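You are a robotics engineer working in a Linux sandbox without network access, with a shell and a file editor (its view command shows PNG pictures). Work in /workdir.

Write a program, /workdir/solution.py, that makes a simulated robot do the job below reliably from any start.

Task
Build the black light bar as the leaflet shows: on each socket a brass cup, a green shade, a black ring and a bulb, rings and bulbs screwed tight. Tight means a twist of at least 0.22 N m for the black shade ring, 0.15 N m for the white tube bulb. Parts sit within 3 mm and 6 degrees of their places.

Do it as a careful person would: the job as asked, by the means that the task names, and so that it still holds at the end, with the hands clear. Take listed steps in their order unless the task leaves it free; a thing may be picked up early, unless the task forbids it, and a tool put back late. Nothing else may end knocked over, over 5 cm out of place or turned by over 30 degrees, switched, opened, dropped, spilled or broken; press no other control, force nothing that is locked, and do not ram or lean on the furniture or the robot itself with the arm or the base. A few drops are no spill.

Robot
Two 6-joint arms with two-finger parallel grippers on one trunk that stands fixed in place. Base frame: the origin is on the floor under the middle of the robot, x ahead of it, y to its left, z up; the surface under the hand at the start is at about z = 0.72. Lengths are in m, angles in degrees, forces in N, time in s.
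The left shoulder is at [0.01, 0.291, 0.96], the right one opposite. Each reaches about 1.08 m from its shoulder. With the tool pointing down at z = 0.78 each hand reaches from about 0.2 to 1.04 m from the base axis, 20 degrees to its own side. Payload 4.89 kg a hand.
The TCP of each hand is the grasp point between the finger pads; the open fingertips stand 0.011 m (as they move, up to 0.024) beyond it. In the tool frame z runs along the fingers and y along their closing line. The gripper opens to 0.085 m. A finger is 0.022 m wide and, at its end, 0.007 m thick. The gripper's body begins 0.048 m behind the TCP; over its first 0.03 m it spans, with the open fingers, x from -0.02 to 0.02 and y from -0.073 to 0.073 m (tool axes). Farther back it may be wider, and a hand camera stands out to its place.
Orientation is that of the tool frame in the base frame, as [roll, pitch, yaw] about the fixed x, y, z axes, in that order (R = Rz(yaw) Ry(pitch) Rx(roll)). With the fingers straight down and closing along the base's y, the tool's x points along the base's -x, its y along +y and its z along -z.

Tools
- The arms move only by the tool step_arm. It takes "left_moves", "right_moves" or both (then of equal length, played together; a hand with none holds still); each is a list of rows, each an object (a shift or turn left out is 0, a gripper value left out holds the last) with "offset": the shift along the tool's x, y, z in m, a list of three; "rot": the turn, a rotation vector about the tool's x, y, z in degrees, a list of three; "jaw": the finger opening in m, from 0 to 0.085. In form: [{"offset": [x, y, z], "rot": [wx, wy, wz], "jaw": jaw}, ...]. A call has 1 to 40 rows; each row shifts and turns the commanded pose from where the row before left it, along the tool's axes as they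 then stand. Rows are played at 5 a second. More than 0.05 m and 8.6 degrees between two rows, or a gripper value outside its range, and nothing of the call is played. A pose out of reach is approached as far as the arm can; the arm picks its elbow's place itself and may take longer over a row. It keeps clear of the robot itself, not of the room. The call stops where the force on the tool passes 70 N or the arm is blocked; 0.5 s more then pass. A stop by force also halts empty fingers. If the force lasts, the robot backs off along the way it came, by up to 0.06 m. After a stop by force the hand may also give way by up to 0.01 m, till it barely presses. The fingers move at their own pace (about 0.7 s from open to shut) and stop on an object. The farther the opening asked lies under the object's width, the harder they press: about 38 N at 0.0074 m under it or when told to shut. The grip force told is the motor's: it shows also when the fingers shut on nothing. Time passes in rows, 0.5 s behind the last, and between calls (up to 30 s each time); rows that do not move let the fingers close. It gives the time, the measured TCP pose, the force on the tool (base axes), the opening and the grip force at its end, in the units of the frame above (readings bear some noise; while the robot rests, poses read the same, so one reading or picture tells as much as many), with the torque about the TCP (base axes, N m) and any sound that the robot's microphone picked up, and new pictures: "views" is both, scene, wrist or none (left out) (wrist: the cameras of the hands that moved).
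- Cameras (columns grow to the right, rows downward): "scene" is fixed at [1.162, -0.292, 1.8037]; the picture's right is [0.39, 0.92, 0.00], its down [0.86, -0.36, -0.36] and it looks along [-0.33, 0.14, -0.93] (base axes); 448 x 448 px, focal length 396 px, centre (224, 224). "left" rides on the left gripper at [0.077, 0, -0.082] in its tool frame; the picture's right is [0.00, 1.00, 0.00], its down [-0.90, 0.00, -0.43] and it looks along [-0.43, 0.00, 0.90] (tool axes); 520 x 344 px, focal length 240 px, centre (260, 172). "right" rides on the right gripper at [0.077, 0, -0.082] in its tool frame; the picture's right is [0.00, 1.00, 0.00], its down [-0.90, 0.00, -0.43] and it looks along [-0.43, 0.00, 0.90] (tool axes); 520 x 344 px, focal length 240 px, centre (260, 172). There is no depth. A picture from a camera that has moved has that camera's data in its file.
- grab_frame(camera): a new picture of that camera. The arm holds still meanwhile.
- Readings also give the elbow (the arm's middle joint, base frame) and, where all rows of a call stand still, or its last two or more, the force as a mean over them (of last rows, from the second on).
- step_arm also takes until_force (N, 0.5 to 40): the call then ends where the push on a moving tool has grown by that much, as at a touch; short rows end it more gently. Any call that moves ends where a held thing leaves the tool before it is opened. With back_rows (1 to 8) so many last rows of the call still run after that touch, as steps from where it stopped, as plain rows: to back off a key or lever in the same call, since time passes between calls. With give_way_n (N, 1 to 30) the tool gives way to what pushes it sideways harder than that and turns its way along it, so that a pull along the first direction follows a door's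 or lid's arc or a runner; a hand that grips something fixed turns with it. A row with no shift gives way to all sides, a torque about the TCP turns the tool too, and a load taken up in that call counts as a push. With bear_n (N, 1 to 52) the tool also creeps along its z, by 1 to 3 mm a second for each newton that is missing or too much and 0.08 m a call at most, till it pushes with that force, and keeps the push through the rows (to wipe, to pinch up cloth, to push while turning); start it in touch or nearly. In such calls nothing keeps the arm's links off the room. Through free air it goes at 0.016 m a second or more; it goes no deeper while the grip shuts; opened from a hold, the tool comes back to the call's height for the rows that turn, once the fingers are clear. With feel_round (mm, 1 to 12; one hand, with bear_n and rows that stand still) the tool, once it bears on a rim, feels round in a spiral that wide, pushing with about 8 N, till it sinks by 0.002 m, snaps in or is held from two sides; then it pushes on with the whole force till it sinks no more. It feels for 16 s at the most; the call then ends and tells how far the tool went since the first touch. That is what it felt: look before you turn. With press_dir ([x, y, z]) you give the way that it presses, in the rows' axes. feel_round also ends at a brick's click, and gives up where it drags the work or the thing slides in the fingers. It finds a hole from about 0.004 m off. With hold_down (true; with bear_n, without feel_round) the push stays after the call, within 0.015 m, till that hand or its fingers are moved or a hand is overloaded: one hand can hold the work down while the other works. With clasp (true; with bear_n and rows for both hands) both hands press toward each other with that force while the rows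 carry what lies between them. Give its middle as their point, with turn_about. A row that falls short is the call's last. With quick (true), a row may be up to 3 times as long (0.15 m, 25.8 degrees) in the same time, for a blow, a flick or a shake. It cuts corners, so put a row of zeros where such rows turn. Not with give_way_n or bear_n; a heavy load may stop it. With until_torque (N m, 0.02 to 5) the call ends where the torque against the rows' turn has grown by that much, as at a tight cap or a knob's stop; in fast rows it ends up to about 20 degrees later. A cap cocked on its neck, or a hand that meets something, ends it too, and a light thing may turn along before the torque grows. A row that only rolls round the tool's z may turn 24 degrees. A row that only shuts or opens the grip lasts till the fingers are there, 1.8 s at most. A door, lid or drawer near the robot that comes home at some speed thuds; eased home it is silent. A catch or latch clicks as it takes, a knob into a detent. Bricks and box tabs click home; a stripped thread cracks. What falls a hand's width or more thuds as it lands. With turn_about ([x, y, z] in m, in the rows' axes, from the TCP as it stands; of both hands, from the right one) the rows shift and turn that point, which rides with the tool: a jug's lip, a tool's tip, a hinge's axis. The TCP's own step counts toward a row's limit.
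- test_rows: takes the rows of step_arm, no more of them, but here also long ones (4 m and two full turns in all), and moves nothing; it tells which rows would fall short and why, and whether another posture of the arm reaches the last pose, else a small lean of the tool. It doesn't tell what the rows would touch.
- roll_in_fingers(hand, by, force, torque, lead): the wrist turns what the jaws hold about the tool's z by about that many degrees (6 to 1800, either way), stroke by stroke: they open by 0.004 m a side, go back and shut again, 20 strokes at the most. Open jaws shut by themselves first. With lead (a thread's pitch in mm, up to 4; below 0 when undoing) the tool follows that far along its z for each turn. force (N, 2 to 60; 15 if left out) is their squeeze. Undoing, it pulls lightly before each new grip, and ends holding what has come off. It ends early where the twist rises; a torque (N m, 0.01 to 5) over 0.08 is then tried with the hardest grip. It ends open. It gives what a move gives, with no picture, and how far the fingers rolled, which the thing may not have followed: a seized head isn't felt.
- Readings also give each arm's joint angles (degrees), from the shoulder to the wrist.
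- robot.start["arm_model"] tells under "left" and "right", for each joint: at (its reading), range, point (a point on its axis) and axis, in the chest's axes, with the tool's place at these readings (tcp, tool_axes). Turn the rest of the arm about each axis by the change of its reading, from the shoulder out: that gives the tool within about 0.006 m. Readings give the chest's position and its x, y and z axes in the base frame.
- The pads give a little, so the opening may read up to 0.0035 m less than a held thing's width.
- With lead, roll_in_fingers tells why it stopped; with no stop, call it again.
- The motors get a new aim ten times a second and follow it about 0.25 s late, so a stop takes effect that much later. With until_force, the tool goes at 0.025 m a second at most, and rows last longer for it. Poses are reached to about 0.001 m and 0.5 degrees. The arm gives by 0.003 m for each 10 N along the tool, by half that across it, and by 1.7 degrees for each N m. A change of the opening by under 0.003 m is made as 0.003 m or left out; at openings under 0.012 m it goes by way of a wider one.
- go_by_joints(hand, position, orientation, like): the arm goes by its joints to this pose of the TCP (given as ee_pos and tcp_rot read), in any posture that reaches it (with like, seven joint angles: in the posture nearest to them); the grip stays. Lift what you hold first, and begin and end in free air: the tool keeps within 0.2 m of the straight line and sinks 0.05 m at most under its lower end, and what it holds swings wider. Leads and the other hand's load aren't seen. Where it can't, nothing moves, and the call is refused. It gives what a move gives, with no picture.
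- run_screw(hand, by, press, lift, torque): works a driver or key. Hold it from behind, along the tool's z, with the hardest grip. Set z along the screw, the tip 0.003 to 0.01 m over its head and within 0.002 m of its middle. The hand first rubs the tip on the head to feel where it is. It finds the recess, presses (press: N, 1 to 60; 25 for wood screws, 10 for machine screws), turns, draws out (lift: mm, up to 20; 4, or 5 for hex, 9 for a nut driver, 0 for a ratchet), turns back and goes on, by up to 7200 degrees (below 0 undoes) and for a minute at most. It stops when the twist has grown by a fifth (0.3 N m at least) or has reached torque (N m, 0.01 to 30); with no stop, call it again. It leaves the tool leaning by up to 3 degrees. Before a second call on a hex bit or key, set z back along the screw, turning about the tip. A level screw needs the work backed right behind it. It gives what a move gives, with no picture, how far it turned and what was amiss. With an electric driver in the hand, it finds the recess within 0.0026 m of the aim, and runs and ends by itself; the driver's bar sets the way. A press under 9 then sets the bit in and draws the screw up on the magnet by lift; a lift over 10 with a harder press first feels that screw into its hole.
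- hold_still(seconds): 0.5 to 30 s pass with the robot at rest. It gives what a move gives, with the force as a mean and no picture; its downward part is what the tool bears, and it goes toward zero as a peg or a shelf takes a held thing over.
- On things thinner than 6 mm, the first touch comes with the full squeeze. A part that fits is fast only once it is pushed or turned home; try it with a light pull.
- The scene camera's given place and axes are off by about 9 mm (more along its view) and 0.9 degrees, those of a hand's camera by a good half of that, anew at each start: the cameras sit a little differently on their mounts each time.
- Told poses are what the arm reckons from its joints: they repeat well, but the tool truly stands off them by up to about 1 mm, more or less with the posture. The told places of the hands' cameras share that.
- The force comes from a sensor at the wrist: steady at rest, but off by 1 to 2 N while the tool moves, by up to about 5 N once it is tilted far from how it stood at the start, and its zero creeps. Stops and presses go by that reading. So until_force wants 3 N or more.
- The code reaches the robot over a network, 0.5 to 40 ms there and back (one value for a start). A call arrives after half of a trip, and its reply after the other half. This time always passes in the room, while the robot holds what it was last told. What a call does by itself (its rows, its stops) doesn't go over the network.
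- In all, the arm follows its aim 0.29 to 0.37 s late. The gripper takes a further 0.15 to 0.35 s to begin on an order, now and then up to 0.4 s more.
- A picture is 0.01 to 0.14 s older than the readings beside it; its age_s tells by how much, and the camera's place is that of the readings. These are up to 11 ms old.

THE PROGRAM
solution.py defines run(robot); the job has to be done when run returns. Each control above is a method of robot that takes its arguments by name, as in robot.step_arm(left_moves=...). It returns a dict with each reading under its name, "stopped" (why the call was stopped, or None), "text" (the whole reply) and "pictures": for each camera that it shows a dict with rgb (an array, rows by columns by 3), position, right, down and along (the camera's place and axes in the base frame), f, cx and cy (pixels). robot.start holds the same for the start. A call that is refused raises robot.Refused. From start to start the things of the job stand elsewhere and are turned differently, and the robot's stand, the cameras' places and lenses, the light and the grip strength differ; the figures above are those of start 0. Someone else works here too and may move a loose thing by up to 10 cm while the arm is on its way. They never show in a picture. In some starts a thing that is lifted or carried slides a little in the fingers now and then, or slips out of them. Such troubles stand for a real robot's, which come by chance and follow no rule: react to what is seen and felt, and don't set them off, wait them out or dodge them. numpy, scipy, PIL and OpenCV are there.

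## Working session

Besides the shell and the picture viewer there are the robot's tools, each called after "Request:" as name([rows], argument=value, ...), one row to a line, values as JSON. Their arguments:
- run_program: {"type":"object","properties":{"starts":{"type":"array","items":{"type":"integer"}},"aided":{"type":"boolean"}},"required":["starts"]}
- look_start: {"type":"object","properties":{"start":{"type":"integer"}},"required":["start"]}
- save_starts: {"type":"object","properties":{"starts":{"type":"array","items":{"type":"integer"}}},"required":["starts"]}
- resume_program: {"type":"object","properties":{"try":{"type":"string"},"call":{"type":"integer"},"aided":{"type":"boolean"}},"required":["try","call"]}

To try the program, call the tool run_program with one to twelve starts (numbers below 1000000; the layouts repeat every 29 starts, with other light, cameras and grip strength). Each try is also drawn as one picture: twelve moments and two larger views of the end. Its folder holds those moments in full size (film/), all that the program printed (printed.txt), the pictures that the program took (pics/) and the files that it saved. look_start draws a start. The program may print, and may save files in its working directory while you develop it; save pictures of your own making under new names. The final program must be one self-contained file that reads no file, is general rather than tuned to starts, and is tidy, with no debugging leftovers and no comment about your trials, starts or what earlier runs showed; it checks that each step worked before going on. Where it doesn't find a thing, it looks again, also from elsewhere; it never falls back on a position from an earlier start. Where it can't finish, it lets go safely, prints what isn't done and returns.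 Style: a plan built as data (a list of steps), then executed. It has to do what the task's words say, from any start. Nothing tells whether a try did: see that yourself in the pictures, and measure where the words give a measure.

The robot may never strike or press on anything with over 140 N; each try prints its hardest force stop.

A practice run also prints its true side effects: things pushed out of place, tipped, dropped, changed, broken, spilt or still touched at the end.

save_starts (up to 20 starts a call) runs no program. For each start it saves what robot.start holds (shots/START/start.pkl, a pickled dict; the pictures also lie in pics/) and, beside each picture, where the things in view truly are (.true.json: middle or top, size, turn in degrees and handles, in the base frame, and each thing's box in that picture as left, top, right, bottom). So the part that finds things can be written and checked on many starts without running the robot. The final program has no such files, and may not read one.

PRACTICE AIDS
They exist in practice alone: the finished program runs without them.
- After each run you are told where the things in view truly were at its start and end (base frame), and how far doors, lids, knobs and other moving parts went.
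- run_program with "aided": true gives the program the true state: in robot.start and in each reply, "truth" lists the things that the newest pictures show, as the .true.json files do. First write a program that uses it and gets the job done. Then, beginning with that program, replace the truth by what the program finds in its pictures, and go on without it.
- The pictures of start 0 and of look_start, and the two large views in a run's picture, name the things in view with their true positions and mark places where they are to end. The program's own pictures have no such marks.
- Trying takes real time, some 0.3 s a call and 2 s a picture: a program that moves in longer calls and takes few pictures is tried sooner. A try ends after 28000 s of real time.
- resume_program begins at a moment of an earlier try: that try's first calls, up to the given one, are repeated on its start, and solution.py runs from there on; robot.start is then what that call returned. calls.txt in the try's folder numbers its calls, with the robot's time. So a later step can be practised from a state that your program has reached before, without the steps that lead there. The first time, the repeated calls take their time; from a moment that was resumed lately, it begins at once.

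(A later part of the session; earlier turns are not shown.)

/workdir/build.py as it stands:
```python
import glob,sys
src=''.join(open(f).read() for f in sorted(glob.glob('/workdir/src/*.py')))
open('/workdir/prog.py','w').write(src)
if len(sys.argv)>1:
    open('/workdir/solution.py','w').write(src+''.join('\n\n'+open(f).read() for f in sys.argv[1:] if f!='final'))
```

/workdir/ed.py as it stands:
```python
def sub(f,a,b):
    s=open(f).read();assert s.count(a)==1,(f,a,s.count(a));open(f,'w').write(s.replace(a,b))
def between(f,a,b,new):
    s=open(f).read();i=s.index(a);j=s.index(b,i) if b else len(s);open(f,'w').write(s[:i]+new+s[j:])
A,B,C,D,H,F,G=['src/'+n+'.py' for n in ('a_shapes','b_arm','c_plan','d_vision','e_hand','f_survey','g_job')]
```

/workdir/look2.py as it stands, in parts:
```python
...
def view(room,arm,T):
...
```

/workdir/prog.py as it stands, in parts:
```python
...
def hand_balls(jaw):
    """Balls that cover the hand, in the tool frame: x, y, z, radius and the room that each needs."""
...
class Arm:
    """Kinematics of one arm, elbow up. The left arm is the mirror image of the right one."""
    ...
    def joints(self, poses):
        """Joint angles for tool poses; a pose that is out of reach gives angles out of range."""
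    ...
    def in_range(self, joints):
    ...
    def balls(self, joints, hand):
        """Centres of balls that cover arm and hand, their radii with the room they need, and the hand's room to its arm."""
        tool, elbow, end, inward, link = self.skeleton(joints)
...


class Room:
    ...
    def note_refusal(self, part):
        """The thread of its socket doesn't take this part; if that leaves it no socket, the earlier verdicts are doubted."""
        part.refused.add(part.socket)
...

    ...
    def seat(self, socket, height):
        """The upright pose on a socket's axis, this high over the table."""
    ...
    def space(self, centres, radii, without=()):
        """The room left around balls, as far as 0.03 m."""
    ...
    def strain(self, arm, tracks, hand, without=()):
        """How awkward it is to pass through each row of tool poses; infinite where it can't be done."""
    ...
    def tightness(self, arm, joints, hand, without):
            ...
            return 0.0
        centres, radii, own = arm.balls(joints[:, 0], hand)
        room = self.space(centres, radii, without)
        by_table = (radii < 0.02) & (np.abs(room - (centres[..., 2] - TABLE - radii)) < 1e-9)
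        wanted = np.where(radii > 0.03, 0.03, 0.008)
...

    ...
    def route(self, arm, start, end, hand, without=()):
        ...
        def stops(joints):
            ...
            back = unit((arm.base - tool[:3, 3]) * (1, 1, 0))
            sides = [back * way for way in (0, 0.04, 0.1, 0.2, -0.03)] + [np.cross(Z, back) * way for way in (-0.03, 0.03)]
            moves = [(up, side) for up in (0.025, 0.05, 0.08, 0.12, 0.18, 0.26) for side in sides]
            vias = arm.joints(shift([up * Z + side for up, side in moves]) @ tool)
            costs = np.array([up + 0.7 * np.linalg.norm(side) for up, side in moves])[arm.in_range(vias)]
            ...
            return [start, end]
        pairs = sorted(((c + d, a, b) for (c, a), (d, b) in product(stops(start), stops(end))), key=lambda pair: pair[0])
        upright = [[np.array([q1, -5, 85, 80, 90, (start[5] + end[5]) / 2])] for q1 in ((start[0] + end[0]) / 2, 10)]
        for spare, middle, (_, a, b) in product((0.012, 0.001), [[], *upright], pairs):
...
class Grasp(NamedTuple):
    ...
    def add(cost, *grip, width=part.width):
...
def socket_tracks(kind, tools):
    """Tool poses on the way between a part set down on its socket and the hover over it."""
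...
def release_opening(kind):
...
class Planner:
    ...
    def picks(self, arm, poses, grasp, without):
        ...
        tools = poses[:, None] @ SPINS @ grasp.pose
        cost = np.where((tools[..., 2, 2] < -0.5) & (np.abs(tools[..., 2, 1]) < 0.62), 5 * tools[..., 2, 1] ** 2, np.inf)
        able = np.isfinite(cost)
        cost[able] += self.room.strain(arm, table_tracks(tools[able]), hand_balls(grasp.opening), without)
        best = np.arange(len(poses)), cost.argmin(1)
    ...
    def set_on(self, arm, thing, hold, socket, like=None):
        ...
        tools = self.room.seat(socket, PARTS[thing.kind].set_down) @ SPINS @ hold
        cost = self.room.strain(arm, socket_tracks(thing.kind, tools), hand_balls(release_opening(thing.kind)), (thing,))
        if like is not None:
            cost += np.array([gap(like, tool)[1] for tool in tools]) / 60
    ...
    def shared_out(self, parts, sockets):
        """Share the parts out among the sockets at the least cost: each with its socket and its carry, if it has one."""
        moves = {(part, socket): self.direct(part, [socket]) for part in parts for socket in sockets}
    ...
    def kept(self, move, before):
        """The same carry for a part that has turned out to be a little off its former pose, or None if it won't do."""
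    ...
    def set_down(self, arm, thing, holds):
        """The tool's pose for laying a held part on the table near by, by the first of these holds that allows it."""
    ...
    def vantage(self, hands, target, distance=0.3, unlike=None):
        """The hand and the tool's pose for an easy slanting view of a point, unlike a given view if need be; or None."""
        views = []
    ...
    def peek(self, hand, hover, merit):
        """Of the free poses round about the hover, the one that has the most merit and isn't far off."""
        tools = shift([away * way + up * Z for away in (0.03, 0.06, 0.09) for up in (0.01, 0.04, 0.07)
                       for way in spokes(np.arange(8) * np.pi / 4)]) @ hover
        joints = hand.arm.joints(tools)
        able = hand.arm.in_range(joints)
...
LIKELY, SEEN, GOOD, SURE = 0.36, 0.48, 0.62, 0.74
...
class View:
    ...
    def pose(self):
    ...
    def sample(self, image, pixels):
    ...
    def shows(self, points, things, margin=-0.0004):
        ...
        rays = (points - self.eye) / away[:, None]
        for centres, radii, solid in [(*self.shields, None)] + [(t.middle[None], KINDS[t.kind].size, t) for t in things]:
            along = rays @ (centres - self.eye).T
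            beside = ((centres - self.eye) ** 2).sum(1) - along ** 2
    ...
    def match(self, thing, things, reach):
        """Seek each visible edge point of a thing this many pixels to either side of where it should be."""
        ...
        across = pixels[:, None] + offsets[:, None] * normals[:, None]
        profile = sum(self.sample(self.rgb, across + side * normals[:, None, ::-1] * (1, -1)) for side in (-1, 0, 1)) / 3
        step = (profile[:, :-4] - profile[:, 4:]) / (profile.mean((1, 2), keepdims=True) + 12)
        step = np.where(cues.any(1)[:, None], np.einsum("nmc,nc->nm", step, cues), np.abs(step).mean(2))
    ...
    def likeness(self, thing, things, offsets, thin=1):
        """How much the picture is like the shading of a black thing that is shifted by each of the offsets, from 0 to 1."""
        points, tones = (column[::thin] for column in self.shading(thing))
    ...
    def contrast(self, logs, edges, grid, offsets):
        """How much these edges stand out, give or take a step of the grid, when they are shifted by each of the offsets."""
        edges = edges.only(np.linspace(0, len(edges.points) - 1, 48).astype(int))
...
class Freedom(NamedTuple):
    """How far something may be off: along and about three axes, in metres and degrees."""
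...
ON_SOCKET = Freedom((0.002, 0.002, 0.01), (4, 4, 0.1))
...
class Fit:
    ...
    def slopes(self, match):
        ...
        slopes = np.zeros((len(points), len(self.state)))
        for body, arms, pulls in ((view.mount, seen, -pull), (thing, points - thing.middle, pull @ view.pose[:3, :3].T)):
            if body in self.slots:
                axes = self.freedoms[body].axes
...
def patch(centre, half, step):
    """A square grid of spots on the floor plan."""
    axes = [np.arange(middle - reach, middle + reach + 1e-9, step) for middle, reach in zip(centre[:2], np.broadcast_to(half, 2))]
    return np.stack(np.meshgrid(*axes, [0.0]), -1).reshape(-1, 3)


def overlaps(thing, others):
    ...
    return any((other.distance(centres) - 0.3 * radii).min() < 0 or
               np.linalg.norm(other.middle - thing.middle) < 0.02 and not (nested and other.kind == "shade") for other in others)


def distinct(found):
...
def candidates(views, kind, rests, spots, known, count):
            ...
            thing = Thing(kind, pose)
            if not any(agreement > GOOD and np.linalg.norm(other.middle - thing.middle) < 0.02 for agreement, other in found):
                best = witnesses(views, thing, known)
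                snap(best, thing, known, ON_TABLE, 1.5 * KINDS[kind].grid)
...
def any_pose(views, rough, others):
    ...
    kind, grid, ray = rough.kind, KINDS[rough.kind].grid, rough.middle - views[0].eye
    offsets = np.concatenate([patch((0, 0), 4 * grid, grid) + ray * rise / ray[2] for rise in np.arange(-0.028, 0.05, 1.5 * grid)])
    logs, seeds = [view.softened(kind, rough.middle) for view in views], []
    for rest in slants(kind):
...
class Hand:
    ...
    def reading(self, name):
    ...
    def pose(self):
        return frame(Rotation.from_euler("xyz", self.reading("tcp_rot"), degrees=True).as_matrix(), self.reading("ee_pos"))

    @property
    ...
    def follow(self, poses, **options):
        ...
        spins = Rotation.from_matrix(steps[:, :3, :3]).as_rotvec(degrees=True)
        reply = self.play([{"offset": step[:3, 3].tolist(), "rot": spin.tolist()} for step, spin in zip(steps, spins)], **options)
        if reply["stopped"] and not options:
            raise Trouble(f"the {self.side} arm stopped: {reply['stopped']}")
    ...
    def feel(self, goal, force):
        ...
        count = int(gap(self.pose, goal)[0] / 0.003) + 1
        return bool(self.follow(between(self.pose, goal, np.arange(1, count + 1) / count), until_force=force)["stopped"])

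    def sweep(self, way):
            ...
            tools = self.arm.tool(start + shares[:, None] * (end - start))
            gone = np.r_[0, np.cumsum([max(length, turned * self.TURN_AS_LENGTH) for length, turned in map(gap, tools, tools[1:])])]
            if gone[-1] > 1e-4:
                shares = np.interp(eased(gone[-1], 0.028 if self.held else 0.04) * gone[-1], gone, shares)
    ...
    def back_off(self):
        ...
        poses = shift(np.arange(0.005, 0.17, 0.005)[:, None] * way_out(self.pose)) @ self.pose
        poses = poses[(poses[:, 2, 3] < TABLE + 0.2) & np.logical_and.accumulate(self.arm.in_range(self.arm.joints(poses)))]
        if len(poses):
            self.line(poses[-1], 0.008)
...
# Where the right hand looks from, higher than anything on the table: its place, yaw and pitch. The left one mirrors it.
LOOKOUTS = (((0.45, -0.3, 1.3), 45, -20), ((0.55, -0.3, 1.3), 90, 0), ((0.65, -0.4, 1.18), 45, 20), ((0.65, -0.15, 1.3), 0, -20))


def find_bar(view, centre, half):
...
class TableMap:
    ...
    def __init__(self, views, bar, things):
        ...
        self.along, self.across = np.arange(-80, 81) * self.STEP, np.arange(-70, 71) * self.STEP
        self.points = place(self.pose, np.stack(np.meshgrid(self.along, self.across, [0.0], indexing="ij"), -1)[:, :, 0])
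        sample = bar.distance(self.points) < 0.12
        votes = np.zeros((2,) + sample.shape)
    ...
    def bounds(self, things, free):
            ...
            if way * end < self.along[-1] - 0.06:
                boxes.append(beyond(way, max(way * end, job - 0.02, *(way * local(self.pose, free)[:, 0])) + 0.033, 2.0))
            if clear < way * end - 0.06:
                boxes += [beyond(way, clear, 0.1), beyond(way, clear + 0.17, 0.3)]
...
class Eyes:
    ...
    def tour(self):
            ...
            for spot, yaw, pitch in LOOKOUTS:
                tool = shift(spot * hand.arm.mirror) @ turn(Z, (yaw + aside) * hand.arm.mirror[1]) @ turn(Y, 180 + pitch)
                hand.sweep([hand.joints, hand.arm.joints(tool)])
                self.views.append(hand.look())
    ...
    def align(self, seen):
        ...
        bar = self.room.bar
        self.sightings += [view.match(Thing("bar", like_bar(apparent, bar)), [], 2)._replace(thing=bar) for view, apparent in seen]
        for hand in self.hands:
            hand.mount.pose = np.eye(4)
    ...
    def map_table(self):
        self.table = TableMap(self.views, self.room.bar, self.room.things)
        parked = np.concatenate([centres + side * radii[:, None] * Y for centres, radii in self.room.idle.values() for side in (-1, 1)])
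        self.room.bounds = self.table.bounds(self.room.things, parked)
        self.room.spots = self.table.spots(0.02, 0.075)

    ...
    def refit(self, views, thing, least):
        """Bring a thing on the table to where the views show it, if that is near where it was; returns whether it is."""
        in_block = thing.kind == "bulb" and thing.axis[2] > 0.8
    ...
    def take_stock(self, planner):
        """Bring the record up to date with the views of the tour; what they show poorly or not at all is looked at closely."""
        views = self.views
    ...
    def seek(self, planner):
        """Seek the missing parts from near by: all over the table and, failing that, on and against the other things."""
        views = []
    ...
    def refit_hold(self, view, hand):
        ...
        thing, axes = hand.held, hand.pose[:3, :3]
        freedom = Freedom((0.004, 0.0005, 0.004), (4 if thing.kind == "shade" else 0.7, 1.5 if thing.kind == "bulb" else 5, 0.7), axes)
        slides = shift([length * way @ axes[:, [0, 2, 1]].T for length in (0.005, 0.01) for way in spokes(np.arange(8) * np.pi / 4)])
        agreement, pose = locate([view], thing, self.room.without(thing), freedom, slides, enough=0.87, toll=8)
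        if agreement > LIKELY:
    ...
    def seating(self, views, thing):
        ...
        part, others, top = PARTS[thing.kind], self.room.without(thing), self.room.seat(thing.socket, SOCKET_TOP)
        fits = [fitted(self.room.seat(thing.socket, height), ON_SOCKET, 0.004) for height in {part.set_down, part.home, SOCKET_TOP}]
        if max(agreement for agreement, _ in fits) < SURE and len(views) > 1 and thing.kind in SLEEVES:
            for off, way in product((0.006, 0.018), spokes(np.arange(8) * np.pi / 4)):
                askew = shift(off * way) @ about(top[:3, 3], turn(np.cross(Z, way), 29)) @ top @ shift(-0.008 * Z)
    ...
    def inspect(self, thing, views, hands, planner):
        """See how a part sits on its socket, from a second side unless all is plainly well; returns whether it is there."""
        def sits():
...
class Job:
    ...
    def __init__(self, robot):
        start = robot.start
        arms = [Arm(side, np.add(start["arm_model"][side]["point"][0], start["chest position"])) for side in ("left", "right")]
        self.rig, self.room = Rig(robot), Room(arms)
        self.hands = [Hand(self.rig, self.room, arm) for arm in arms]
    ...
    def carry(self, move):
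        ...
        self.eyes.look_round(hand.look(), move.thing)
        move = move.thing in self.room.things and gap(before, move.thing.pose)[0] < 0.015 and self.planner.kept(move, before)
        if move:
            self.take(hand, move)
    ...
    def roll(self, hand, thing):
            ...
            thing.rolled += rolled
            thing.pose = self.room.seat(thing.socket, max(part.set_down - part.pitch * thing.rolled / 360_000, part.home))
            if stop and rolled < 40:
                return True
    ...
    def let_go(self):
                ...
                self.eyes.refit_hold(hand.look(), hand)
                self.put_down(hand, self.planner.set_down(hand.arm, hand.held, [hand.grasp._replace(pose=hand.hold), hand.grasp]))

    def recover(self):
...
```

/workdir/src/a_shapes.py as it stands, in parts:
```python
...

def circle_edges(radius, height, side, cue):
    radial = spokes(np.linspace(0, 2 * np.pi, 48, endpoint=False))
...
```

```bash
cd /workdir && cat > x/wrap.py <<'E'
import sys;sys.path.insert(0,'/workdir')
from ed import *
sub(B,'"""Centres of balls that cover arm and hand, their radii with the room they need, and the hand\'s room to its arm."""','"""Balls round arm and hand: their centres and their radii with the room they need; and the hand\'s room."""')
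sub(B,'"""The thread of its socket doesn\'t take this part; if that leaves it no socket, the earlier verdicts are doubted."""','"""Its socket\'s thread doesn\'t take this part; if that leaves it no socket, earlier verdicts are doubted."""')
sub(B,'''            sides = [back * way for way in (0, 0.04, 0.1, 0.2, -0.03)] + [np.cross(Z, back) * way for way in (-0.03, 0.03)]
''','''            sides = [back * way for way in (0, 0.04, 0.1, 0.2, -0.03)]
            sides += [np.cross(Z, back) * way for way in (-0.03, 0.03)]
''')
sub(B,'''        pairs = sorted(((c + d, a, b) for (c, a), (d, b) in product(stops(start), stops(end))), key=lambda pair: pair[0])
''','''        pairs = [(c + d, a, b) for (c, a), (d, b) in product(stops(start), stops(end))]
        pairs.sort(key=lambda pair: pair[0])
''')
sub(B,'''        centres, radii, own = arm.balls(joints[:, 0], hand)
        room = self.space(centres, radii, without)
''','''        centres, radii, _ = arm.balls(joints[:, 0], hand)
        room = self.space(centres, radii, without)
''')
sub(C,'''        cost = np.where((tools[..., 2, 2] < -0.5) & (np.abs(tools[..., 2, 1]) < 0.62), 5 * tools[..., 2, 1] ** 2, np.inf)
        able = np.isfinite(cost)
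''','''        able = (tools[..., 2, 2] < -0.5) & (np.abs(tools[..., 2, 1]) < 0.62)
        cost = np.where(able, 5 * tools[..., 2, 1] ** 2, np.inf)
''')
sub(C,'''        cost = self.room.strain(arm, socket_tracks(thing.kind, tools), hand_balls(release_opening(thing.kind)), (thing,))
''','''        hand = hand_balls(release_opening(thing.kind))
        cost = self.room.strain(arm, socket_tracks(thing.kind, tools), hand, (thing,))
''')
sub(C,'"""Share the parts out among the sockets at the least cost: each with its socket and its carry, if it has one."""','"""Share the parts out among the sockets at the least cost: each with its socket and its carry, if any."""')
sub(C,'"""The hand and the tool\'s pose for an easy slanting view of a point, unlike a given view if need be; or None."""','"""The hand and the tool\'s pose for an easy slanting view of a point, unlike the given view; or None."""')
sub(D,'''        for centres, radii, solid in [(*self.shields, None)] + [(t.middle[None], KINDS[t.kind].size, t) for t in things]:
''','''        screens = [(*self.shields, None)] + [(thing.middle[None], KINDS[thing.kind].size, thing) for thing in things]
        for centres, radii, solid in screens:
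''')
sub(D,'''        profile = sum(self.sample(self.rgb, across + side * normals[:, None, ::-1] * (1, -1)) for side in (-1, 0, 1)) / 3
''','''        along = normals[:, None, ::-1] * (1, -1)
        profile = sum(self.sample(self.rgb, across + side * along) for side in (-1, 0, 1)) / 3
''')
sub(D,'"""How much the picture is like the shading of a black thing that is shifted by each of the offsets, from 0 to 1."""','"""How much the picture is like the shading of a black thing shifted by each of the offsets, from 0 to 1."""')
sub(D,'"""How much these edges stand out, give or take a step of the grid, when they are shifted by each of the offsets."""','"""How much these edges stand out, give or take a step of the grid, when shifted by each of the offsets."""')
sub(D,'''        for body, arms, pulls in ((view.mount, seen, -pull), (thing, points - thing.middle, pull @ view.pose[:3, :3].T)):
''','''        levers = (view.mount, seen, -pull), (thing, points - thing.middle, pull @ view.pose[:3, :3].T)
        for body, arms, pulls in levers:
''')
sub(D,'''    axes = [np.arange(middle - reach, middle + reach + 1e-9, step) for middle, reach in zip(centre[:2], np.broadcast_to(half, 2))]
''','''    axes = [np.arange(middle - reach, middle + reach + 1e-9, step)
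            for middle, reach in zip(centre[:2], np.broadcast_to(half, 2))]
''')
sub(D,'''               np.linalg.norm(other.middle - thing.middle) < 0.02 and not (nested and other.kind == "shade") for other in others)
''','''               np.linalg.norm(other.middle - thing.middle) < 0.02 and not (nested and other.kind == "shade")
               for other in others)
''')
sub(D,'''            if not any(agreement > GOOD and np.linalg.norm(other.middle - thing.middle) < 0.02 for agreement, other in found):
''','''            settled = [other for agreement, other in found if agreement > GOOD]
            if not any(np.linalg.norm(other.middle - thing.middle) < 0.02 for other in settled):
''')
sub(D,'''    offsets = np.concatenate([patch((0, 0), 4 * grid, grid) + ray * rise / ray[2] for rise in np.arange(-0.028, 0.05, 1.5 * grid)])
''','''    rises = np.arange(-0.028, 0.05, 1.5 * grid)
    offsets = np.concatenate([patch((0, 0), 4 * grid, grid) + ray * rise / ray[2] for rise in rises])
''')
sub(H,'''        return frame(Rotation.from_euler("xyz", self.reading("tcp_rot"), degrees=True).as_matrix(), self.reading("ee_pos"))
''','''        axes = Rotation.from_euler("xyz", self.reading("tcp_rot"), degrees=True).as_matrix()
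        return frame(axes, self.reading("ee_pos"))
''')
sub(H,'''        reply = self.play([{"offset": step[:3, 3].tolist(), "rot": spin.tolist()} for step, spin in zip(steps, spins)], **options)
''','''        rows = [{"offset": step[:3, 3].tolist(), "rot": spin.tolist()} for step, spin in zip(steps, spins)]
        reply = self.play(rows, **options)
''')
sub(H,'''        return bool(self.follow(between(self.pose, goal, np.arange(1, count + 1) / count), until_force=force)["stopped"])
''','''        poses = between(self.pose, goal, np.arange(1, count + 1) / count)
        return bool(self.follow(poses, until_force=force)["stopped"])
''')
sub(H,'''            gone = np.r_[0, np.cumsum([max(length, turned * self.TURN_AS_LENGTH) for length, turned in map(gap, tools, tools[1:])])]
''','''            steps = [max(length, turned * self.TURN_AS_LENGTH) for length, turned in map(gap, tools, tools[1:])]
            gone = np.r_[0, np.cumsum(steps)]
''')
sub(H,'''        poses = poses[(poses[:, 2, 3] < TABLE + 0.2) & np.logical_and.accumulate(self.arm.in_range(self.arm.joints(poses)))]
''','''        in_reach = np.logical_and.accumulate(self.arm.in_range(self.arm.joints(poses)))
        poses = poses[in_reach & (poses[:, 2, 3] < TABLE + 0.2)]
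''')
sub(F,'''LOOKOUTS = (((0.45, -0.3, 1.3), 45, -20), ((0.55, -0.3, 1.3), 90, 0), ((0.65, -0.4, 1.18), 45, 20), ((0.65, -0.15, 1.3), 0, -20))
''','''LOOKOUTS = (((0.45, -0.3, 1.3), 45, -20), ((0.55, -0.3, 1.3), 90, 0),
            ((0.65, -0.4, 1.18), 45, 20), ((0.65, -0.15, 1.3), 0, -20))
''')
sub(F,'''        self.points = place(self.pose, np.stack(np.meshgrid(self.along, self.across, [0.0], indexing="ij"), -1)[:, :, 0])
''','''        grid = np.stack(np.meshgrid(self.along, self.across, [0.0], indexing="ij"), -1)[:, :, 0]
        self.points = place(self.pose, grid)
''')
sub(F,'''                boxes.append(beyond(way, max(way * end, job - 0.02, *(way * local(self.pose, free)[:, 0])) + 0.033, 2.0))
''','''                wall = max(way * end, job - 0.02, *(way * local(self.pose, free)[:, 0]))
                boxes.append(beyond(way, wall + 0.033, 2.0))
''')
sub(F,'''                tool = shift(spot * hand.arm.mirror) @ turn(Z, (yaw + aside) * hand.arm.mirror[1]) @ turn(Y, 180 + pitch)
''','''                mirror = hand.arm.mirror
                tool = shift(spot * mirror) @ turn(Z, (yaw + aside) * mirror[1]) @ turn(Y, 180 + pitch)
''')
sub(F,'''        self.sightings += [view.match(Thing("bar", like_bar(apparent, bar)), [], 2)._replace(thing=bar) for view, apparent in seen]
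''','''        for view, apparent in seen:
            self.sightings.append(view.match(Thing("bar", like_bar(apparent, bar)), [], 2)._replace(thing=bar))
''')
sub(F,'''        parked = np.concatenate([centres + side * radii[:, None] * Y for centres, radii in self.room.idle.values() for side in (-1, 1)])
''','''        parked = np.concatenate([centres + side * radii[:, None] * Y
                                 for centres, radii in self.room.idle.values() for side in (-1, 1)])
''')
sub(F,'"""Bring a thing on the table to where the views show it, if that is near where it was; returns whether it is."""','"""Bring a thing on the table to where the views show it, if that is near by; returns whether it is."""')
sub(F,'"""Bring the record up to date with the views of the tour; what they show poorly or not at all is looked at closely."""','"""Bring the record up to date with the views of the tour, and look closely at what they leave in doubt."""')
sub(F,'"""Seek the missing parts from near by: all over the table and, failing that, on and against the other things."""','"""Seek the missing parts from near by: all over the table and, failing that, on and against other things."""')
sub(F,'''        freedom = Freedom((0.004, 0.0005, 0.004), (4 if thing.kind == "shade" else 0.7, 1.5 if thing.kind == "bulb" else 5, 0.7), axes)
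        slides = shift([length * way @ axes[:, [0, 2, 1]].T for length in (0.005, 0.01) for way in spokes(np.arange(8) * np.pi / 4)])
''','''        turns = 4 if thing.kind == "shade" else 0.7, 1.5 if thing.kind == "bulb" else 5, 0.7
        freedom = Freedom((0.004, 0.0005, 0.004), turns, axes)
        slides = shift([length * way @ axes[:, [0, 2, 1]].T for length in (0.005, 0.01) for way in COMPASS])
''')
sub(F,'''        fits = [fitted(self.room.seat(thing.socket, height), ON_SOCKET, 0.004) for height in {part.set_down, part.home, SOCKET_TOP}]
''','''        heights = {part.set_down, part.home, SOCKET_TOP}
        fits = [fitted(self.room.seat(thing.socket, height), ON_SOCKET, 0.004) for height in heights]
''')
sub(F,'product((0.006, 0.018), spokes(np.arange(8) * np.pi / 4))','product((0.006, 0.018), COMPASS)')
sub(C,'''        tools = shift([away * way + up * Z for away in (0.03, 0.06, 0.09) for up in (0.01, 0.04, 0.07)
                       for way in spokes(np.arange(8) * np.pi / 4)]) @ hover
''','''        steps = product((0.03, 0.06, 0.09), (0.01, 0.04, 0.07), COMPASS)
        tools = shift([away * way + up * Z for away, up, way in steps]) @ hover
''')
sub(A,'''def circle_edges(radius''','''COMPASS = spokes(np.arange(8) * np.pi / 4)


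def circle_edges(radius''')
sub(F,'"""See how a part sits on its socket, from a second side unless all is plainly well; returns whether it is there."""','"""See how a part sits on its socket, from a second side if in doubt; returns whether it is there."""')
sub(G,'''        start = robot.start
        arms = [Arm(side, np.add(start["arm_model"][side]["point"][0], start["chest position"])) for side in ("left", "right")]
''','''        model, chest = robot.start["arm_model"], robot.start["chest position"]
        arms = [Arm(side, np.add(model[side]["point"][0], chest)) for side in ("left", "right")]
''')
sub(G,'''        move = move.thing in self.room.things and gap(before, move.thing.pose)[0] < 0.015 and self.planner.kept(move, before)
''','''        still_there = move.thing in self.room.things and gap(before, move.thing.pose)[0] < 0.015
        move = still_there and self.planner.kept(move, before)
''')
sub(G,'''            thing.pose = self.room.seat(thing.socket, max(part.set_down - part.pitch * thing.rolled / 360_000, part.home))
''','''            height = part.set_down - part.pitch * thing.rolled / 360_000
            thing.pose = self.room.seat(thing.socket, max(height, part.home))
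''')
sub(G,'''                self.put_down(hand, self.planner.set_down(hand.arm, hand.held, [hand.grasp._replace(pose=hand.hold), hand.grasp]))
''','''                holds = hand.grasp._replace(pose=hand.hold), hand.grasp
                self.put_down(hand, self.planner.set_down(hand.arm, hand.held, holds))
''')
E
python3 x/wrap.py && python3 build.py hooks/dev.py && awk 'length>120{print FILENAME":"FNR": "length": "$0}' src/*.py; OMP_NUM_THREADS=1 python3 -c "import prog" ; sleep 400; cat mc3a.txt mc3b.txt | wc -l; grep -h '!!!' mc3?.txt
```

```text
228
```

Request:
run_program(starts=[1039,1040,1041,1042,1043,1044,1045,1046,1047,1048,1049,1050])

```text
start 1039: the program ran to its end; ended at 1573 s after 338 calls; force stops 0; side effects: none; picture: runs/045_start1039/film.png
truly, at the start (base frame, m): brass socket cup middle [0.83, -0.371, 0.733], turned 171.0 degrees; green enamel shade middle [0.646, -0.279, 0.742], turned -15.0 degrees; brass socket cup middle [0.712, -0.546, 0.733], turned 142.0 degrees; green enamel shade middle [0.658, -0.105, 0.742], turned 95.0 degrees; brass socket cup middle [0.913, -0.182, 0.733], turned -11.0 degrees; green enamel shade middle [0.654, 0.045, 0.742], turned 90.0 degrees; black shade ring middle [0.627, -0.422, 0.728], turned -89.0 degrees; white tube bulb middle [0.876, 0.23, 0.742], turned 168.0 degrees; black shade ring middle [0.908, -0.521, 0.728], turned -176.0 degrees; white tube bulb middle [0.777, 0.324, 0.742], turned 87.0 degrees; black shade ring middle [0.915, -0.44, 0.728], turned -12.0 degrees; white tube bulb middle [0.507, 0.183, 0.742], turned 149.0 degrees; bulb block middle [0.73, 0.19, 0.732], turned 90.0 degrees; walnut cup peg middle [0.616, 0.46, 0.759], turned 90.0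 degrees; walnut cup peg middle [0.664, 0.46, 0.759], turned 90.0 degrees; leaflet middle [0.435, -0.222, 0.853], turned 89.0 degrees
truly, at the end (base frame, m): brass socket cup middle [0.8, 0.041, 0.758], turned -155.0 degrees; green enamel shade middle [0.795, -0.259, 0.793], turned -15.0 degrees; brass socket cup middle [0.795, -0.259, 0.758], turned -129.0 degrees; green enamel shade middle [0.799, 0.04, 0.793], turned 96.0 degrees; green enamel shade middle [0.797, -0.109, 0.793], turned 75.0 degrees; black shade ring middle [0.795, -0.259, 0.782], turned -130.0 degrees; white tube bulb middle [0.795, -0.259, 0.824], turned 100.0 degrees; black shade ring middle [0.797, -0.109, 0.782], turned -87.0 degrees; white tube bulb middle [0.797, -0.109, 0.824], turned 121.0 degrees; black shade ring middle [0.799, 0.041, 0.782], turned 66.0 degrees; white tube bulb middle [0.799, 0.041, 0.824], turned 140.0 degrees; leaflet middle [0.435, -0.222, 0.853], turned 89.0 degrees; walnut cup peg middle [0.616, 0.46, 0.759], turned 90.0 degrees; walnut cup peg middle [0.616, 0.515, 0.759], turned 90.0 degrees; walnut cup peg middle [0.616, 0.57, 0.759], turned 90.0 degrees; walnut cup peg middle [0.664, 0.46, 0.759], turned 90.0 degrees
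Trouble with 'put on the first cup': the fingers found 40 mm where the cup should be.
The light bar is built.

start 1040: the program ran to its end; ended at 1735 s after 374 calls; force stops 0; side effects: none; picture: runs/045_start1040/film.png
truly, at the start (base frame, m): brass socket cup middle [0.644, -0.479, 0.733], turned 55.0 degrees; green enamel shade middle [0.68, -0.318, 0.742], turned 84.0 degrees; brass socket cup middle [0.727, -0.436, 0.733], turned -177.0 degrees; green enamel shade middle [0.692, -0.159, 0.742], turned 77.0 degrees; brass socket cup middle [0.954, -0.31, 0.733], turned -154.0 degrees; green enamel shade middle [0.692, 0.015, 0.742], turned 179.0 degrees; black shade ring middle [0.841, -0.563, 0.728], turned 81.0 degrees; white tube bulb middle [0.946, 0.189, 0.742], turned -2.0 degrees; black shade ring middle [0.949, -0.408, 0.728], turned 6.0 degrees; white tube bulb middle [0.96, -0.009, 0.742], turned -105.0 degrees; black shade ring middle [0.838, -0.427, 0.728], turned -150.0 degrees; white tube bulb middle [0.819, 0.268, 0.742], turned 97.0 degrees; bulb block middle [0.78, 0.14, 0.732], turned 90.0 degrees; leaflet middle [0.482, -0.206, 0.853], turned 88.0 degrees; walnut cup peg middle [0.666, 0.41, 0.759], turned 90.0 degrees; walnut cup peg middle [0.714, 0.41, 0.759], turned 90.0 degrees
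truly, at the end (base frame, m): green enamel shade middle [0.847, -0.31, 0.793], turned 91.0 degrees; brass socket cup middle [0.847, -0.31, 0.758], turned -162.0 degrees; green enamel shade middle [0.848, -0.16, 0.793], turned 83.0 degrees; brass socket cup middle [0.848, -0.01, 0.758], turned -174.0 degrees; green enamel shade middle [0.849, -0.01, 0.793], turned -160.0 degrees; black shade ring middle [0.849, -0.01, 0.782], turned 167.0 degrees; white tube bulb middle [0.848, -0.31, 0.824], turned 159.0 degrees; black shade ring middle [0.848, -0.16, 0.782], turned -69.0 degrees; white tube bulb middle [0.848, -0.16, 0.824], turned 154.0 degrees; black shade ring middle [0.848, -0.31, 0.782], turned 147.0 degrees; white tube bulb middle [0.849, -0.01, 0.824], turned 143.0 degrees; leaflet middle [0.482, -0.206, 0.853], turned 88.0 degrees; walnut cup peg middle [0.666, 0.465, 0.759], turned 90.0 degrees; walnut cup peg middle [0.666, 0.41, 0.759], turned 90.0 degrees; walnut cup peg middle [0.666, 0.52, 0.759], turned 90.0 degrees; leaflet middle [0.491, 0.78, 0.853], turned 90.0 degrees
Trouble with 'put on the second cup': the fingers found 40 mm where the cup should be.
The light bar is built.

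start 1041: the program ran to its end; ended at 1505 s after 326 calls; force stops 0; side effects: none; picture: runs/045_start1041/film.png
truly, at the start (base frame, m): brass socket cup middle [0.628, -0.655, 0.733], turned 119.0 degrees; green enamel shade middle [0.69, -0.37, 0.742], turned 178.0 degrees; brass socket cup middle [0.885, -0.488, 0.733], turned -10.0 degrees; green enamel shade middle [0.697, -0.219, 0.742], turned 82.0 degrees; brass socket cup middle [0.791, -0.518, 0.733], turned 105.0 degrees; green enamel shade middle [0.708, -0.047, 0.742], turned 79.0 degrees; black shade ring middle [0.588, -0.515, 0.728], turned -172.0 degrees; white tube bulb middle [0.781, 0.194, 0.742], turned -89.0 degrees; black shade ring middle [0.825, -0.617, 0.728], turned 1.0 degrees; white tube bulb middle [0.551, 0.089, 0.742], turned 28.0 degrees; black shade ring middle [0.965, -0.62, 0.728], turned -70.0 degrees; white tube bulb middle [0.939, 0.193, 0.742], turned 155.0 degrees; leaflet middle [0.494, -0.204, 0.853], turned 89.0 degrees; bulb block middle [0.78, 0.09, 0.732], turned 90.0 degrees
truly, at the end (base frame, m): brass socket cup middle [0.846, -0.361, 0.758], turned -167.0 degrees; green enamel shade middle [0.847, -0.061, 0.793], turned -157.0 degrees; brass socket cup middle [0.848, -0.061, 0.758], turned 18.0 degrees; green enamel shade middle [0.846, -0.211, 0.793], turned 75.0 degrees; brass socket cup middle [0.847, -0.211, 0.758], turned 133.0 degrees; green enamel shade middle [0.846, -0.359, 0.793], turned 56.0 degrees; black shade ring middle [0.846, -0.21, 0.782], turned -170.0 degrees; white tube bulb middle [0.846, -0.36, 0.824], turned 128.0 degrees; black shade ring middle [0.846, -0.36, 0.782], turned 44.0 degrees; white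 tube bulb middle [0.846, -0.21, 0.824], turned 135.0 degrees; black shade ring middle [0.847, -0.06, 0.782], turned -10.0 degrees; white tube bulb middle [0.847, -0.06, 0.824], turned 145.0 degrees; leaflet middle [0.494, -0.204, 0.853], turned 89.0 degrees
The light bar is built.

start 1042: the program ran to its end; ended at 1829 s after 387 calls; force stops 0; side effects: none; picture: runs/045_start1042/film.png
truly, at the start (base frame, m): brass socket cup middle [0.666, 0.442, 0.733], turned 143.0 degrees; green enamel shade middle [0.666, 0.264, 0.742], turned -179.0 degrees; brass socket cup middle [0.384, 0.346, 0.733], turned 177.0 degrees; green enamel shade middle [0.673, 0.109, 0.742], turned -83.0 degrees; brass socket cup middle [0.38, 0.195, 0.733], turned -148.0 degrees; green enamel shade middle [0.685, -0.058, 0.742], turned -92.0 degrees; black shade ring middle [0.598, 0.53, 0.728], turned -7.0 degrees; white tube bulb middle [0.629, -0.264, 0.742], turned 120.0 degrees; black shade ring middle [0.454, 0.515, 0.728], turned 168.0 degrees; white tube bulb middle [0.542, -0.309, 0.742], turned -11.0 degrees; black shade ring middle [0.438, 0.436, 0.728], turned 87.0 degrees; white tube bulb middle [0.411, -0.163, 0.742], turned 122.0 degrees; bulb block middle [0.585, -0.172, 0.732], turned -91.0 degrees; black light bar middle [0.5, 0.11, 0.757], turned -90.0 degrees; leaflet middle [0.872, 0.099, 0.853], turned -87.0 degrees
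truly, at the end (base frame, m): brass socket cup middle [0.497, -0.039, 0.758], turned 67.0 degrees; green enamel shade middle [0.499, -0.04, 0.793], turned 152.0 degrees; green enamel shade middle [0.498, 0.11, 0.793], turned -78.0 degrees; green enamel shade middle [0.498, 0.26, 0.793], turned -63.0 degrees; black shade ring middle [0.498, 0.11, 0.782], turned -120.0 degrees; white tube bulb middle [0.497, 0.26, 0.824], turned -123.0 degrees; black shade ring middle [0.497, 0.26, 0.782], turned 52.0 degrees; white tube bulb middle [0.498, 0.11, 0.824], turned -33.0 degrees; black shade ring middle [0.498, -0.04, 0.782], turned -8.0 degrees; white tube bulb middle [0.498, -0.04, 0.824], turned -21.0 degrees; short notched divider middle [0.485, -0.435, 0.748], turned -90.0 degrees; short notched divider middle [0.485, -0.475, 0.748], turned -90.0 degrees; long plain divider middle [0.485, -0.515, 0.748], turned -90.0 degrees; long notched divider middle [0.485, -0.555, 0.748], turned -90.0 degrees; divider rack middle [0.485, -0.515, 0.73], turned -90.0 degrees; long plain divider middle [0.485, -0.595, 0.748], turned -90.0 degrees
The light bar is built.

start 1043: the program ran to its end; ended at 1651 s after 367 calls; force stops 0; side effects: none; picture: runs/045_start1043/film.png
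truly, at the start (base frame, m): brass socket cup middle [0.809, -0.622, 0.733], turned 171.0 degrees; green enamel shade middle [0.707, -0.365, 0.742], turned 90.0 degrees; brass socket cup middle [0.639, -0.482, 0.733], turned -77.0 degrees; green enamel shade middle [0.719, -0.208, 0.742], turned 90.0 degrees; brass socket cup middle [0.975, -0.428, 0.733], turned 94.0 degrees; green enamel shade middle [0.707, -0.055, 0.742], turned 90.0 degrees; black shade ring middle [0.55, -0.565, 0.728], turned -29.0 degrees; white tube bulb middle [0.951, -0.17, 0.742], turned 151.0 degrees; black shade ring middle [0.726, -0.597, 0.728], turned -173.0 degrees; white tube bulb middle [0.756, 0.205, 0.742], turned 76.0 degrees; black shade ring middle [0.853, -0.508, 0.728], turned 167.0 degrees; white tube bulb middle [0.603, 0.098, 0.742], turned -25.0 degrees; leaflet middle [0.529, -0.19, 0.853], turned 90.0 degrees; bulb block middle [0.78, 0.09, 0.732], turned 90.0 degrees
truly, at the end (base frame, m): brass socket cup middle [0.843, -0.359, 0.758], turned -117.0 degrees; green enamel shade middle [0.844, -0.211, 0.793], turned 101.0 degrees; green enamel shade middle [0.843, -0.36, 0.793], turned 75.0 degrees; green enamel shade middle [0.845, -0.061, 0.793], turned 95.0 degrees; black shade ring middle [0.844, -0.21, 0.782], turned -11.0 degrees; white tube bulb middle [0.844, -0.36, 0.824], turned 152.0 degrees; black shade ring middle [0.844, -0.36, 0.782], turned -136.0 degrees; white tube bulb middle [0.844, -0.21, 0.824], turned 116.0 degrees; black shade ring middle [0.845, -0.06, 0.782], turned 130.0 degrees; white tube bulb middle [0.845, -0.06, 0.824], turned 177.0 degrees; leaflet middle [0.529, -0.19, 0.853], turned 90.0 degrees; walnut cup peg middle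 [0.666, 0.415, 0.759], turned 90.0 degrees; walnut cup peg middle [0.666, 0.36, 0.759], turned 90.0 degrees
Trouble with 'put on the second cup': the fingers found 40 mm where the cup should be.
The light bar is built.

start 1044: the program ran to its end; ended at 1599 s after 335 calls; force stops 0; side effects: none; picture: runs/045_start1044/film.png
truly, at the start (base frame, m): brass socket cup middle [0.673, -0.494, 0.733], turned 114.0 degrees; green enamel shade middle [0.749, -0.262, 0.742], turned 91.0 degrees; brass socket cup middle [0.813, -0.388, 0.733], turned 60.0 degrees; green enamel shade middle [0.767, -0.106, 0.742], turned 93.0 degrees; brass socket cup middle [0.952, -0.549, 0.733], turned -45.0 degrees; green enamel shade middle [0.752, 0.041, 0.742], turned 89.0 degrees; black shade ring middle [0.806, -0.475, 0.728], turned -180.0 degrees; white tube bulb middle [0.763, 0.265, 0.742], turned 69.0 degrees; black shade ring middle [0.724, -0.391, 0.728], turned -107.0 degrees; white tube bulb middle [1.011, -0.039, 0.742], turned -67.0 degrees; black shade ring middle [0.978, -0.413, 0.728], turned -145.0 degrees; white tube bulb middle [0.976, 0.317, 0.742], turned -59.0 degrees; leaflet middle [0.546, -0.063, 0.853], turned 82.0 degrees; bulb block middle [0.83, 0.19, 0.732], turned 90.0 degrees
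truly, at the end (base frame, m): brass socket cup middle [0.901, 0.039, 0.758], turned -165.0 degrees; green enamel shade middle [0.9, -0.111, 0.793], turned 74.0 degrees; brass socket cup middle [0.899, -0.261, 0.758], turned 67.0 degrees; green enamel shade middle [0.901, 0.039, 0.793], turned 150.0 degrees; brass socket cup middle [0.899, -0.111, 0.758], turned 29.0 degrees; green enamel shade middle [0.898, -0.261, 0.793], turned 69.0 degrees; black shade ring middle [0.901, 0.039, 0.782], turned -90.0 degrees; white tube bulb middle [0.899, -0.261, 0.824], turned 170.0 degrees; black shade ring middle [0.899, -0.261, 0.782], turned -50.0 degrees; white tube bulb middle [0.9, -0.111, 0.824], turned 160.0 degrees; black shade ring middle [0.9, -0.111, 0.782], turned -142.0 degrees; white tube bulb middle [0.901, 0.039, 0.824], turned 110.0 degrees
The light bar is built.

start 1045: the program ran to its end; ended at 1558 s after 345 calls; force stops 0; side effects: none; picture: runs/045_start1045/film.png
truly, at the start (base frame, m): brass socket cup middle [0.708, -0.495, 0.733], turned 101.0 degrees; green enamel shade middle [0.689, -0.364, 0.742], turned 92.0 degrees; brass socket cup middle [0.662, -0.586, 0.733], turned -97.0 degrees; green enamel shade middle [0.691, -0.198, 0.742], turned 89.0 degrees; brass socket cup middle [0.954, -0.267, 0.733], turned -38.0 degrees; green enamel shade middle [0.687, -0.047, 0.742], turned 82.0 degrees; black shade ring middle [0.925, -0.527, 0.728], turned -121.0 degrees; white tube bulb middle [0.965, -0.082, 0.742], turned -49.0 degrees; black shade ring middle [0.796, -0.597, 0.728], turned -57.0 degrees; white tube bulb middle [0.764, 0.078, 0.775], turned 94.0 degrees; black shade ring middle [0.95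, -0.402, 0.728], turned 175.0 degrees; white tube bulb middle [0.688, 0.188, 0.742], turned 128.0 degrees; leaflet middle [0.496, -0.154, 0.853], turned 92.0 degrees; bulb block middle [0.764, 0.078, 0.732], turned 94.0 degrees; walnut cup peg middle [0.666, 0.36, 0.759], turned 90.0 degrees; walnut cup peg middle [0.714, 0.36, 0.759], turned 90.0 degrees
truly, at the end (base frame, m): brass socket cup middle [0.844, -0.06, 0.758], turned 136.0 degrees; green enamel shade middle [0.845, -0.209, 0.793], turned 107.0 degrees; brass socket cup middle [0.842, -0.36, 0.758], turned -30.0 degrees; green enamel shade middle [0.845, -0.061, 0.793], turned 98.0 degrees; brass socket cup middle [0.843, -0.211, 0.758], turned -39.0 degrees; green enamel shade middle [0.843, -0.36, 0.793], turned 56.0 degrees; black shade ring middle [0.844, -0.36, 0.782], turned -127.0 degrees; white tube bulb middle [0.844, -0.36, 0.824], turned 114.0 degrees; black shade ring middle [0.844, -0.21, 0.782], turned 5.0 degrees; white tube bulb middle [0.844, -0.21, 0.823], turned 54.0 degrees; black shade ring middle [0.845, -0.06, 0.782], turned 45.0 degrees; white tube bulb middle [0.845, -0.06, 0.823], turned 110.0 degrees; leaflet middle [0.496, -0.154, 0.853], turned 92.0 degrees; walnut cup peg middle [0.666, 0.36, 0.759], turned 90.0 degrees
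Trouble with 'put on the first cup': the fingers found 40 mm where the cup should be.
The light bar is built.

start 1046: the program ran to its end; ended at 1731 s after 385 calls; force stops 0; side effects: none; picture: runs/045_start1046/film.png
truly, at the start (base frame, m): brass socket cup middle [0.476, -0.408, 0.733], turned 71.0 degrees; green enamel shade middle [0.67, -0.261, 0.742], turned 90.0 degrees; brass socket cup middle [0.716, -0.53, 0.733], turned 92.0 degrees; green enamel shade middle [0.642, -0.118, 0.742], turned 89.0 degrees; brass socket cup middle [0.911, -0.135, 0.733], turned 91.0 degrees; green enamel shade middle [0.658, 0.067, 0.742], turned 79.0 degrees; black shade ring middle [0.835, -0.439, 0.728], turned 93.0 degrees; white tube bulb middle [0.819, 0.299, 0.742], turned -93.0 degrees; black shade ring middle [0.623, -0.414, 0.728], turned -10.0 degrees; white tube bulb middle [0.914, 0.197, 0.741], turned -66.0 degrees; black shade ring middle [0.744, -0.413, 0.728], turned -134.0 degrees; white tube bulb middle [0.662, 0.323, 0.742], turned -13.0 degrees; bulb block middle [0.73, 0.19, 0.732], turned 90.0 degrees; leaflet middle [0.429, -0.112, 0.853], turned 90.0 degrees; walnut cup peg middle [0.616, 0.46, 0.759], turned 90.0 degrees; walnut cup peg middle [0.664, 0.46, 0.759], turned 90.0 degrees
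truly, at the end (base frame, m): brass socket cup middle [0.796, -0.259, 0.758], turned 83.0 degrees; green enamel shade middle [0.796, -0.109, 0.793], turned 100.0 degrees; brass socket cup middle [0.798, 0.041, 0.758], turned -163.0 degrees; green enamel shade middle [0.796, -0.259, 0.793], turned 68.0 degrees; green enamel shade middle [0.798, 0.041, 0.793], turned 74.0 degrees; black shade ring middle [0.797, -0.259, 0.782], turned -1.0 degrees; white tube bulb middle [0.797, -0.259, 0.824], turned 104.0 degrees; black shade ring middle [0.798, 0.041, 0.782], turned 93.0 degrees; white tube bulb middle [0.798, -0.109, 0.824], turned -164.0 degrees; black shade ring middle [0.798, -0.109, 0.782], turned -71.0 degrees; white tube bulb middle [0.798, 0.041, 0.824], turned 142.0 degrees; walnut cup peg middle [0.616, 0.46, 0.759], turned 90.0 degrees; walnut cup peg middle [0.616, 0.515, 0.759], turned 90.0 degrees; walnut cup peg middle [0.616, 0.57, 0.759], turned 90.0 degrees; walnut cup peg middle [0.664, 0.46, 0.759], turned 90.0 degrees; walnut cup peg middle [0.664, 0.515, 0.759], turned 90.0 degrees
Trouble with 'put on the second cup': the cup slipped out of the right hand.
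Trouble with 'put on the first shade': the shade slipped out of the right hand.
The light bar is built.

start 1047: the simulator could not run this start; take another

start 1048: the program ran to its end; ended at 1503 s after 312 calls; force stops 0; side effects: none; picture: runs/045_start1048/film.png
truly, at the start (base frame, m): brass socket cup middle [0.585, -0.496, 0.733], turned -121.0 degrees; green enamel shade middle [0.709, -0.307, 0.742], turned 97.0 degrees; brass socket cup middle [0.725, -0.441, 0.733], turned -58.0 degrees; green enamel shade middle [0.663, -0.151, 0.742], turned -93.0 degrees; brass socket cup middle [0.963, -0.404, 0.733], turned -41.0 degrees; green enamel shade middle [0.665, 0.006, 0.742], turned 98.0 degrees; black shade ring middle [0.708, -0.591, 0.728], turned -176.0 degrees; white tube bulb middle [0.974, 0.071, 0.742], turned 36.0 degrees; black shade ring middle [0.838, -0.6, 0.728], turned -173.0 degrees; white tube bulb middle [0.905, 0.218, 0.742], turned -126.0 degrees; black shade ring middle [0.865, -0.513, 0.728], turned 54.0 degrees; white tube bulb middle [0.655, 0.209, 0.742], turned -89.0 degrees; leaflet middle [0.474, -0.168, 0.853], turned 90.0 degrees; bulb block middle [0.78, 0.14, 0.732], turned 90.0 degrees; black light bar middle [0.85, -0.16, 0.757], turned 90.0 degrees
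truly, at the end (base frame, m): brass socket cup middle [0.846, -0.16, 0.758], turned -85.0 degrees; green enamel shade middle [0.843, -0.31, 0.793], turned 96.0 degrees; brass socket cup middle [0.843, -0.311, 0.758], turned -43.0 degrees; green enamel shade middle [0.849, -0.011, 0.793], turned -49.0 degrees; brass socket cup middle [0.849, -0.01, 0.758], turned -14.0 degrees; green enamel shade middle [0.845, -0.16, 0.793], turned 87.0 degrees; black shade ring middle [0.843, -0.311, 0.782], turned -119.0 degrees; white tube bulb middle [0.843, -0.311, 0.824], turned 140.0 degrees; black shade ring middle [0.846, -0.161, 0.782], turned -82.0 degrees; white tube bulb middle [0.846, -0.161, 0.824], turned 127.0 degrees; black shade ring middle [0.848, -0.011, 0.782], turned 102.0 degrees; white tube bulb middle [0.848, -0.011, 0.824], turned 140.0 degrees; leaflet middle [0.474, -0.168, 0.853], turned 90.0 degrees; walnut cup peg middle [0.666, 0.465, 0.759], turned 90.0 degrees; walnut cup peg middle [0.666, 0.41, 0.759], turned 90.0 degrees; walnut cup peg middle [0.666, 0.52, 0.759], turned 90.0 degrees
The light bar is built.

start 1049: the program ran to its end; ended at 1574 s after 328 calls; force stops 0; side effects: none; picture: runs/045_start1049/film.png
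truly, at the start (base frame, m): brass socket cup middle [0.654, -0.52, 0.733], turned -144.0 degrees; green enamel shade middle [0.662, -0.388, 0.742], turned 82.0 degrees; brass socket cup middle [0.912, -0.402, 0.733], turned 113.0 degrees; green enamel shade middle [0.667, -0.132, 0.742], turned 94.0 degrees; brass socket cup middle [0.912, -0.503, 0.733], turned -27.0 degrees; green enamel shade middle [0.657, 0.045, 0.742], turned 90.0 degrees; black shade ring middle [0.814, -0.409, 0.728], turned 38.0 degrees; white tube bulb middle [0.734, 0.289, 0.742], turned 76.0 degrees; black shade ring middle [0.912, -0.298, 0.728], turned 105.0 degrees; white tube bulb middle [0.864, 0.299, 0.742], turned 162.0 degrees; black shade ring middle [0.755, -0.52, 0.728], turned -63.0 degrees; white tube bulb middle [0.533, 0.134, 0.742], turned -23.0 degrees; bulb block middle [0.73, 0.19, 0.732], turned 90.0 degrees; leaflet middle [0.456, -0.187, 0.853], turned 84.0 degrees; black light bar middle [0.8, -0.11, 0.757], turned 90.0 degrees
truly, at the end (base frame, m): brass socket cup middle [0.799, 0.039, 0.758], turned -26.0 degrees; green enamel shade middle [0.797, -0.111, 0.793], turned 103.0 degrees; brass socket cup middle [0.796, -0.26, 0.758], turned 118.0 degrees; green enamel shade middle [0.799, 0.038, 0.793], turned 100.0 degrees; green enamel shade middle [0.794, -0.26, 0.793], turned 64.0 degrees; black shade ring middle [0.796, -0.26, 0.782], turned 52.0 degrees; white tube bulb middle [0.796, -0.26, 0.824], turned 121.0 degrees; black shade ring middle [0.798, -0.111, 0.782], turned -25.0 degrees; white tube bulb middle [0.798, -0.111, 0.824], turned 135.0 degrees; black shade ring middle [0.799, 0.039, 0.782], turned 42.0 degrees; white tube bulb middle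 [0.799, 0.039, 0.823], turned 145.0 degrees; leaflet middle [0.456, -0.187, 0.853], turned 84.0 degrees; walnut cup peg middle [0.616, 0.46, 0.759], turned 90.0 degrees; walnut cup peg middle [0.616, 0.515, 0.759], turned 90.0 degrees; walnut cup peg middle [0.616, 0.57, 0.759], turned 90.0 degrees; walnut cup peg middle [0.664, 0.46, 0.759], turned 90.0 degrees
The light bar is built.

start 1050: the program ran to its end; ended at 1738 s after 390 calls; force stops 0; side effects: none; picture: runs/045_start1050/film.png
truly, at the start (base frame, m): brass socket cup middle [0.579, 0.45, 0.733], turned -20.0 degrees; green enamel shade middle [0.66, 0.272, 0.742], turned -90.0 degrees; brass socket cup middle [0.45, 0.407, 0.733], turned -23.0 degrees; green enamel shade middle [0.691, 0.128, 0.742], turned -89.0 degrees; brass socket cup middle [0.414, 0.529, 0.733], turned 177.0 degrees; green enamel shade middle [0.657, -0.031, 0.742], turned -163.0 degrees; black shade ring middle [0.581, 0.542, 0.728], turned 57.0 degrees; white tube bulb middle [0.398, 0.025, 0.742], turned 63.0 degrees; black shade ring middle [0.812, 0.357, 0.728], turned 88.0 degrees; white tube bulb middle [0.505, -0.3, 0.742], turned 113.0 degrees; black shade ring middle [0.78, 0.445, 0.728], turned -100.0 degrees; white tube bulb middle [0.395, -0.098, 0.742], turned 8.0 degrees; bulb block middle [0.57, -0.19, 0.732], turned -90.0 degrees; leaflet middle [0.87, 0.043, 0.853], turned -90.0 degrees; black light bar middle [0.5, 0.11, 0.757], turned -90.0 degrees
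truly, at the end (base frame, m): green enamel shade middle [0.498, -0.039, 0.793], turned -121.0 degrees; green enamel shade middle [0.498, 0.261, 0.793], turned -83.0 degrees; brass socket cup middle [0.499, -0.039, 0.758], turned 39.0 degrees; green enamel shade middle [0.498, 0.109, 0.793], turned -133.0 degrees; black shade ring middle [0.499, -0.039, 0.782], turned -69.0 degrees; white tube bulb middle [0.499, 0.261, 0.824], turned -29.0 degrees; black shade ring middle [0.499, 0.111, 0.782], turned 46.0 degrees; white tube bulb middle [0.499, 0.111, 0.824], turned -164.0 degrees; black shade ring middle [0.499, 0.261, 0.782], turned -166.0 degrees; white tube bulb middle [0.499, -0.039, 0.824], turned 9.0 degrees; short notched divider middle [0.485, -0.435, 0.748], turned -90.0 degrees; short notched divider middle [0.485, -0.475, 0.748], turned -90.0 degrees; long plain divider middle [0.485, -0.515, 0.748], turned -90.0 degrees; long notched divider middle [0.485, -0.555, 0.748], turned -90.0 degrees; divider rack middle [0.485, -0.515, 0.73], turned -90.0 degrees; long plain divider middle [0.485, -0.595, 0.748], turned -90.0 degrees
Trouble with 'put on the first cup': the cup slipped out of the left hand.
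Trouble with 'put on the first cup': the cup slipped out of the left hand.
The light bar is built.
```

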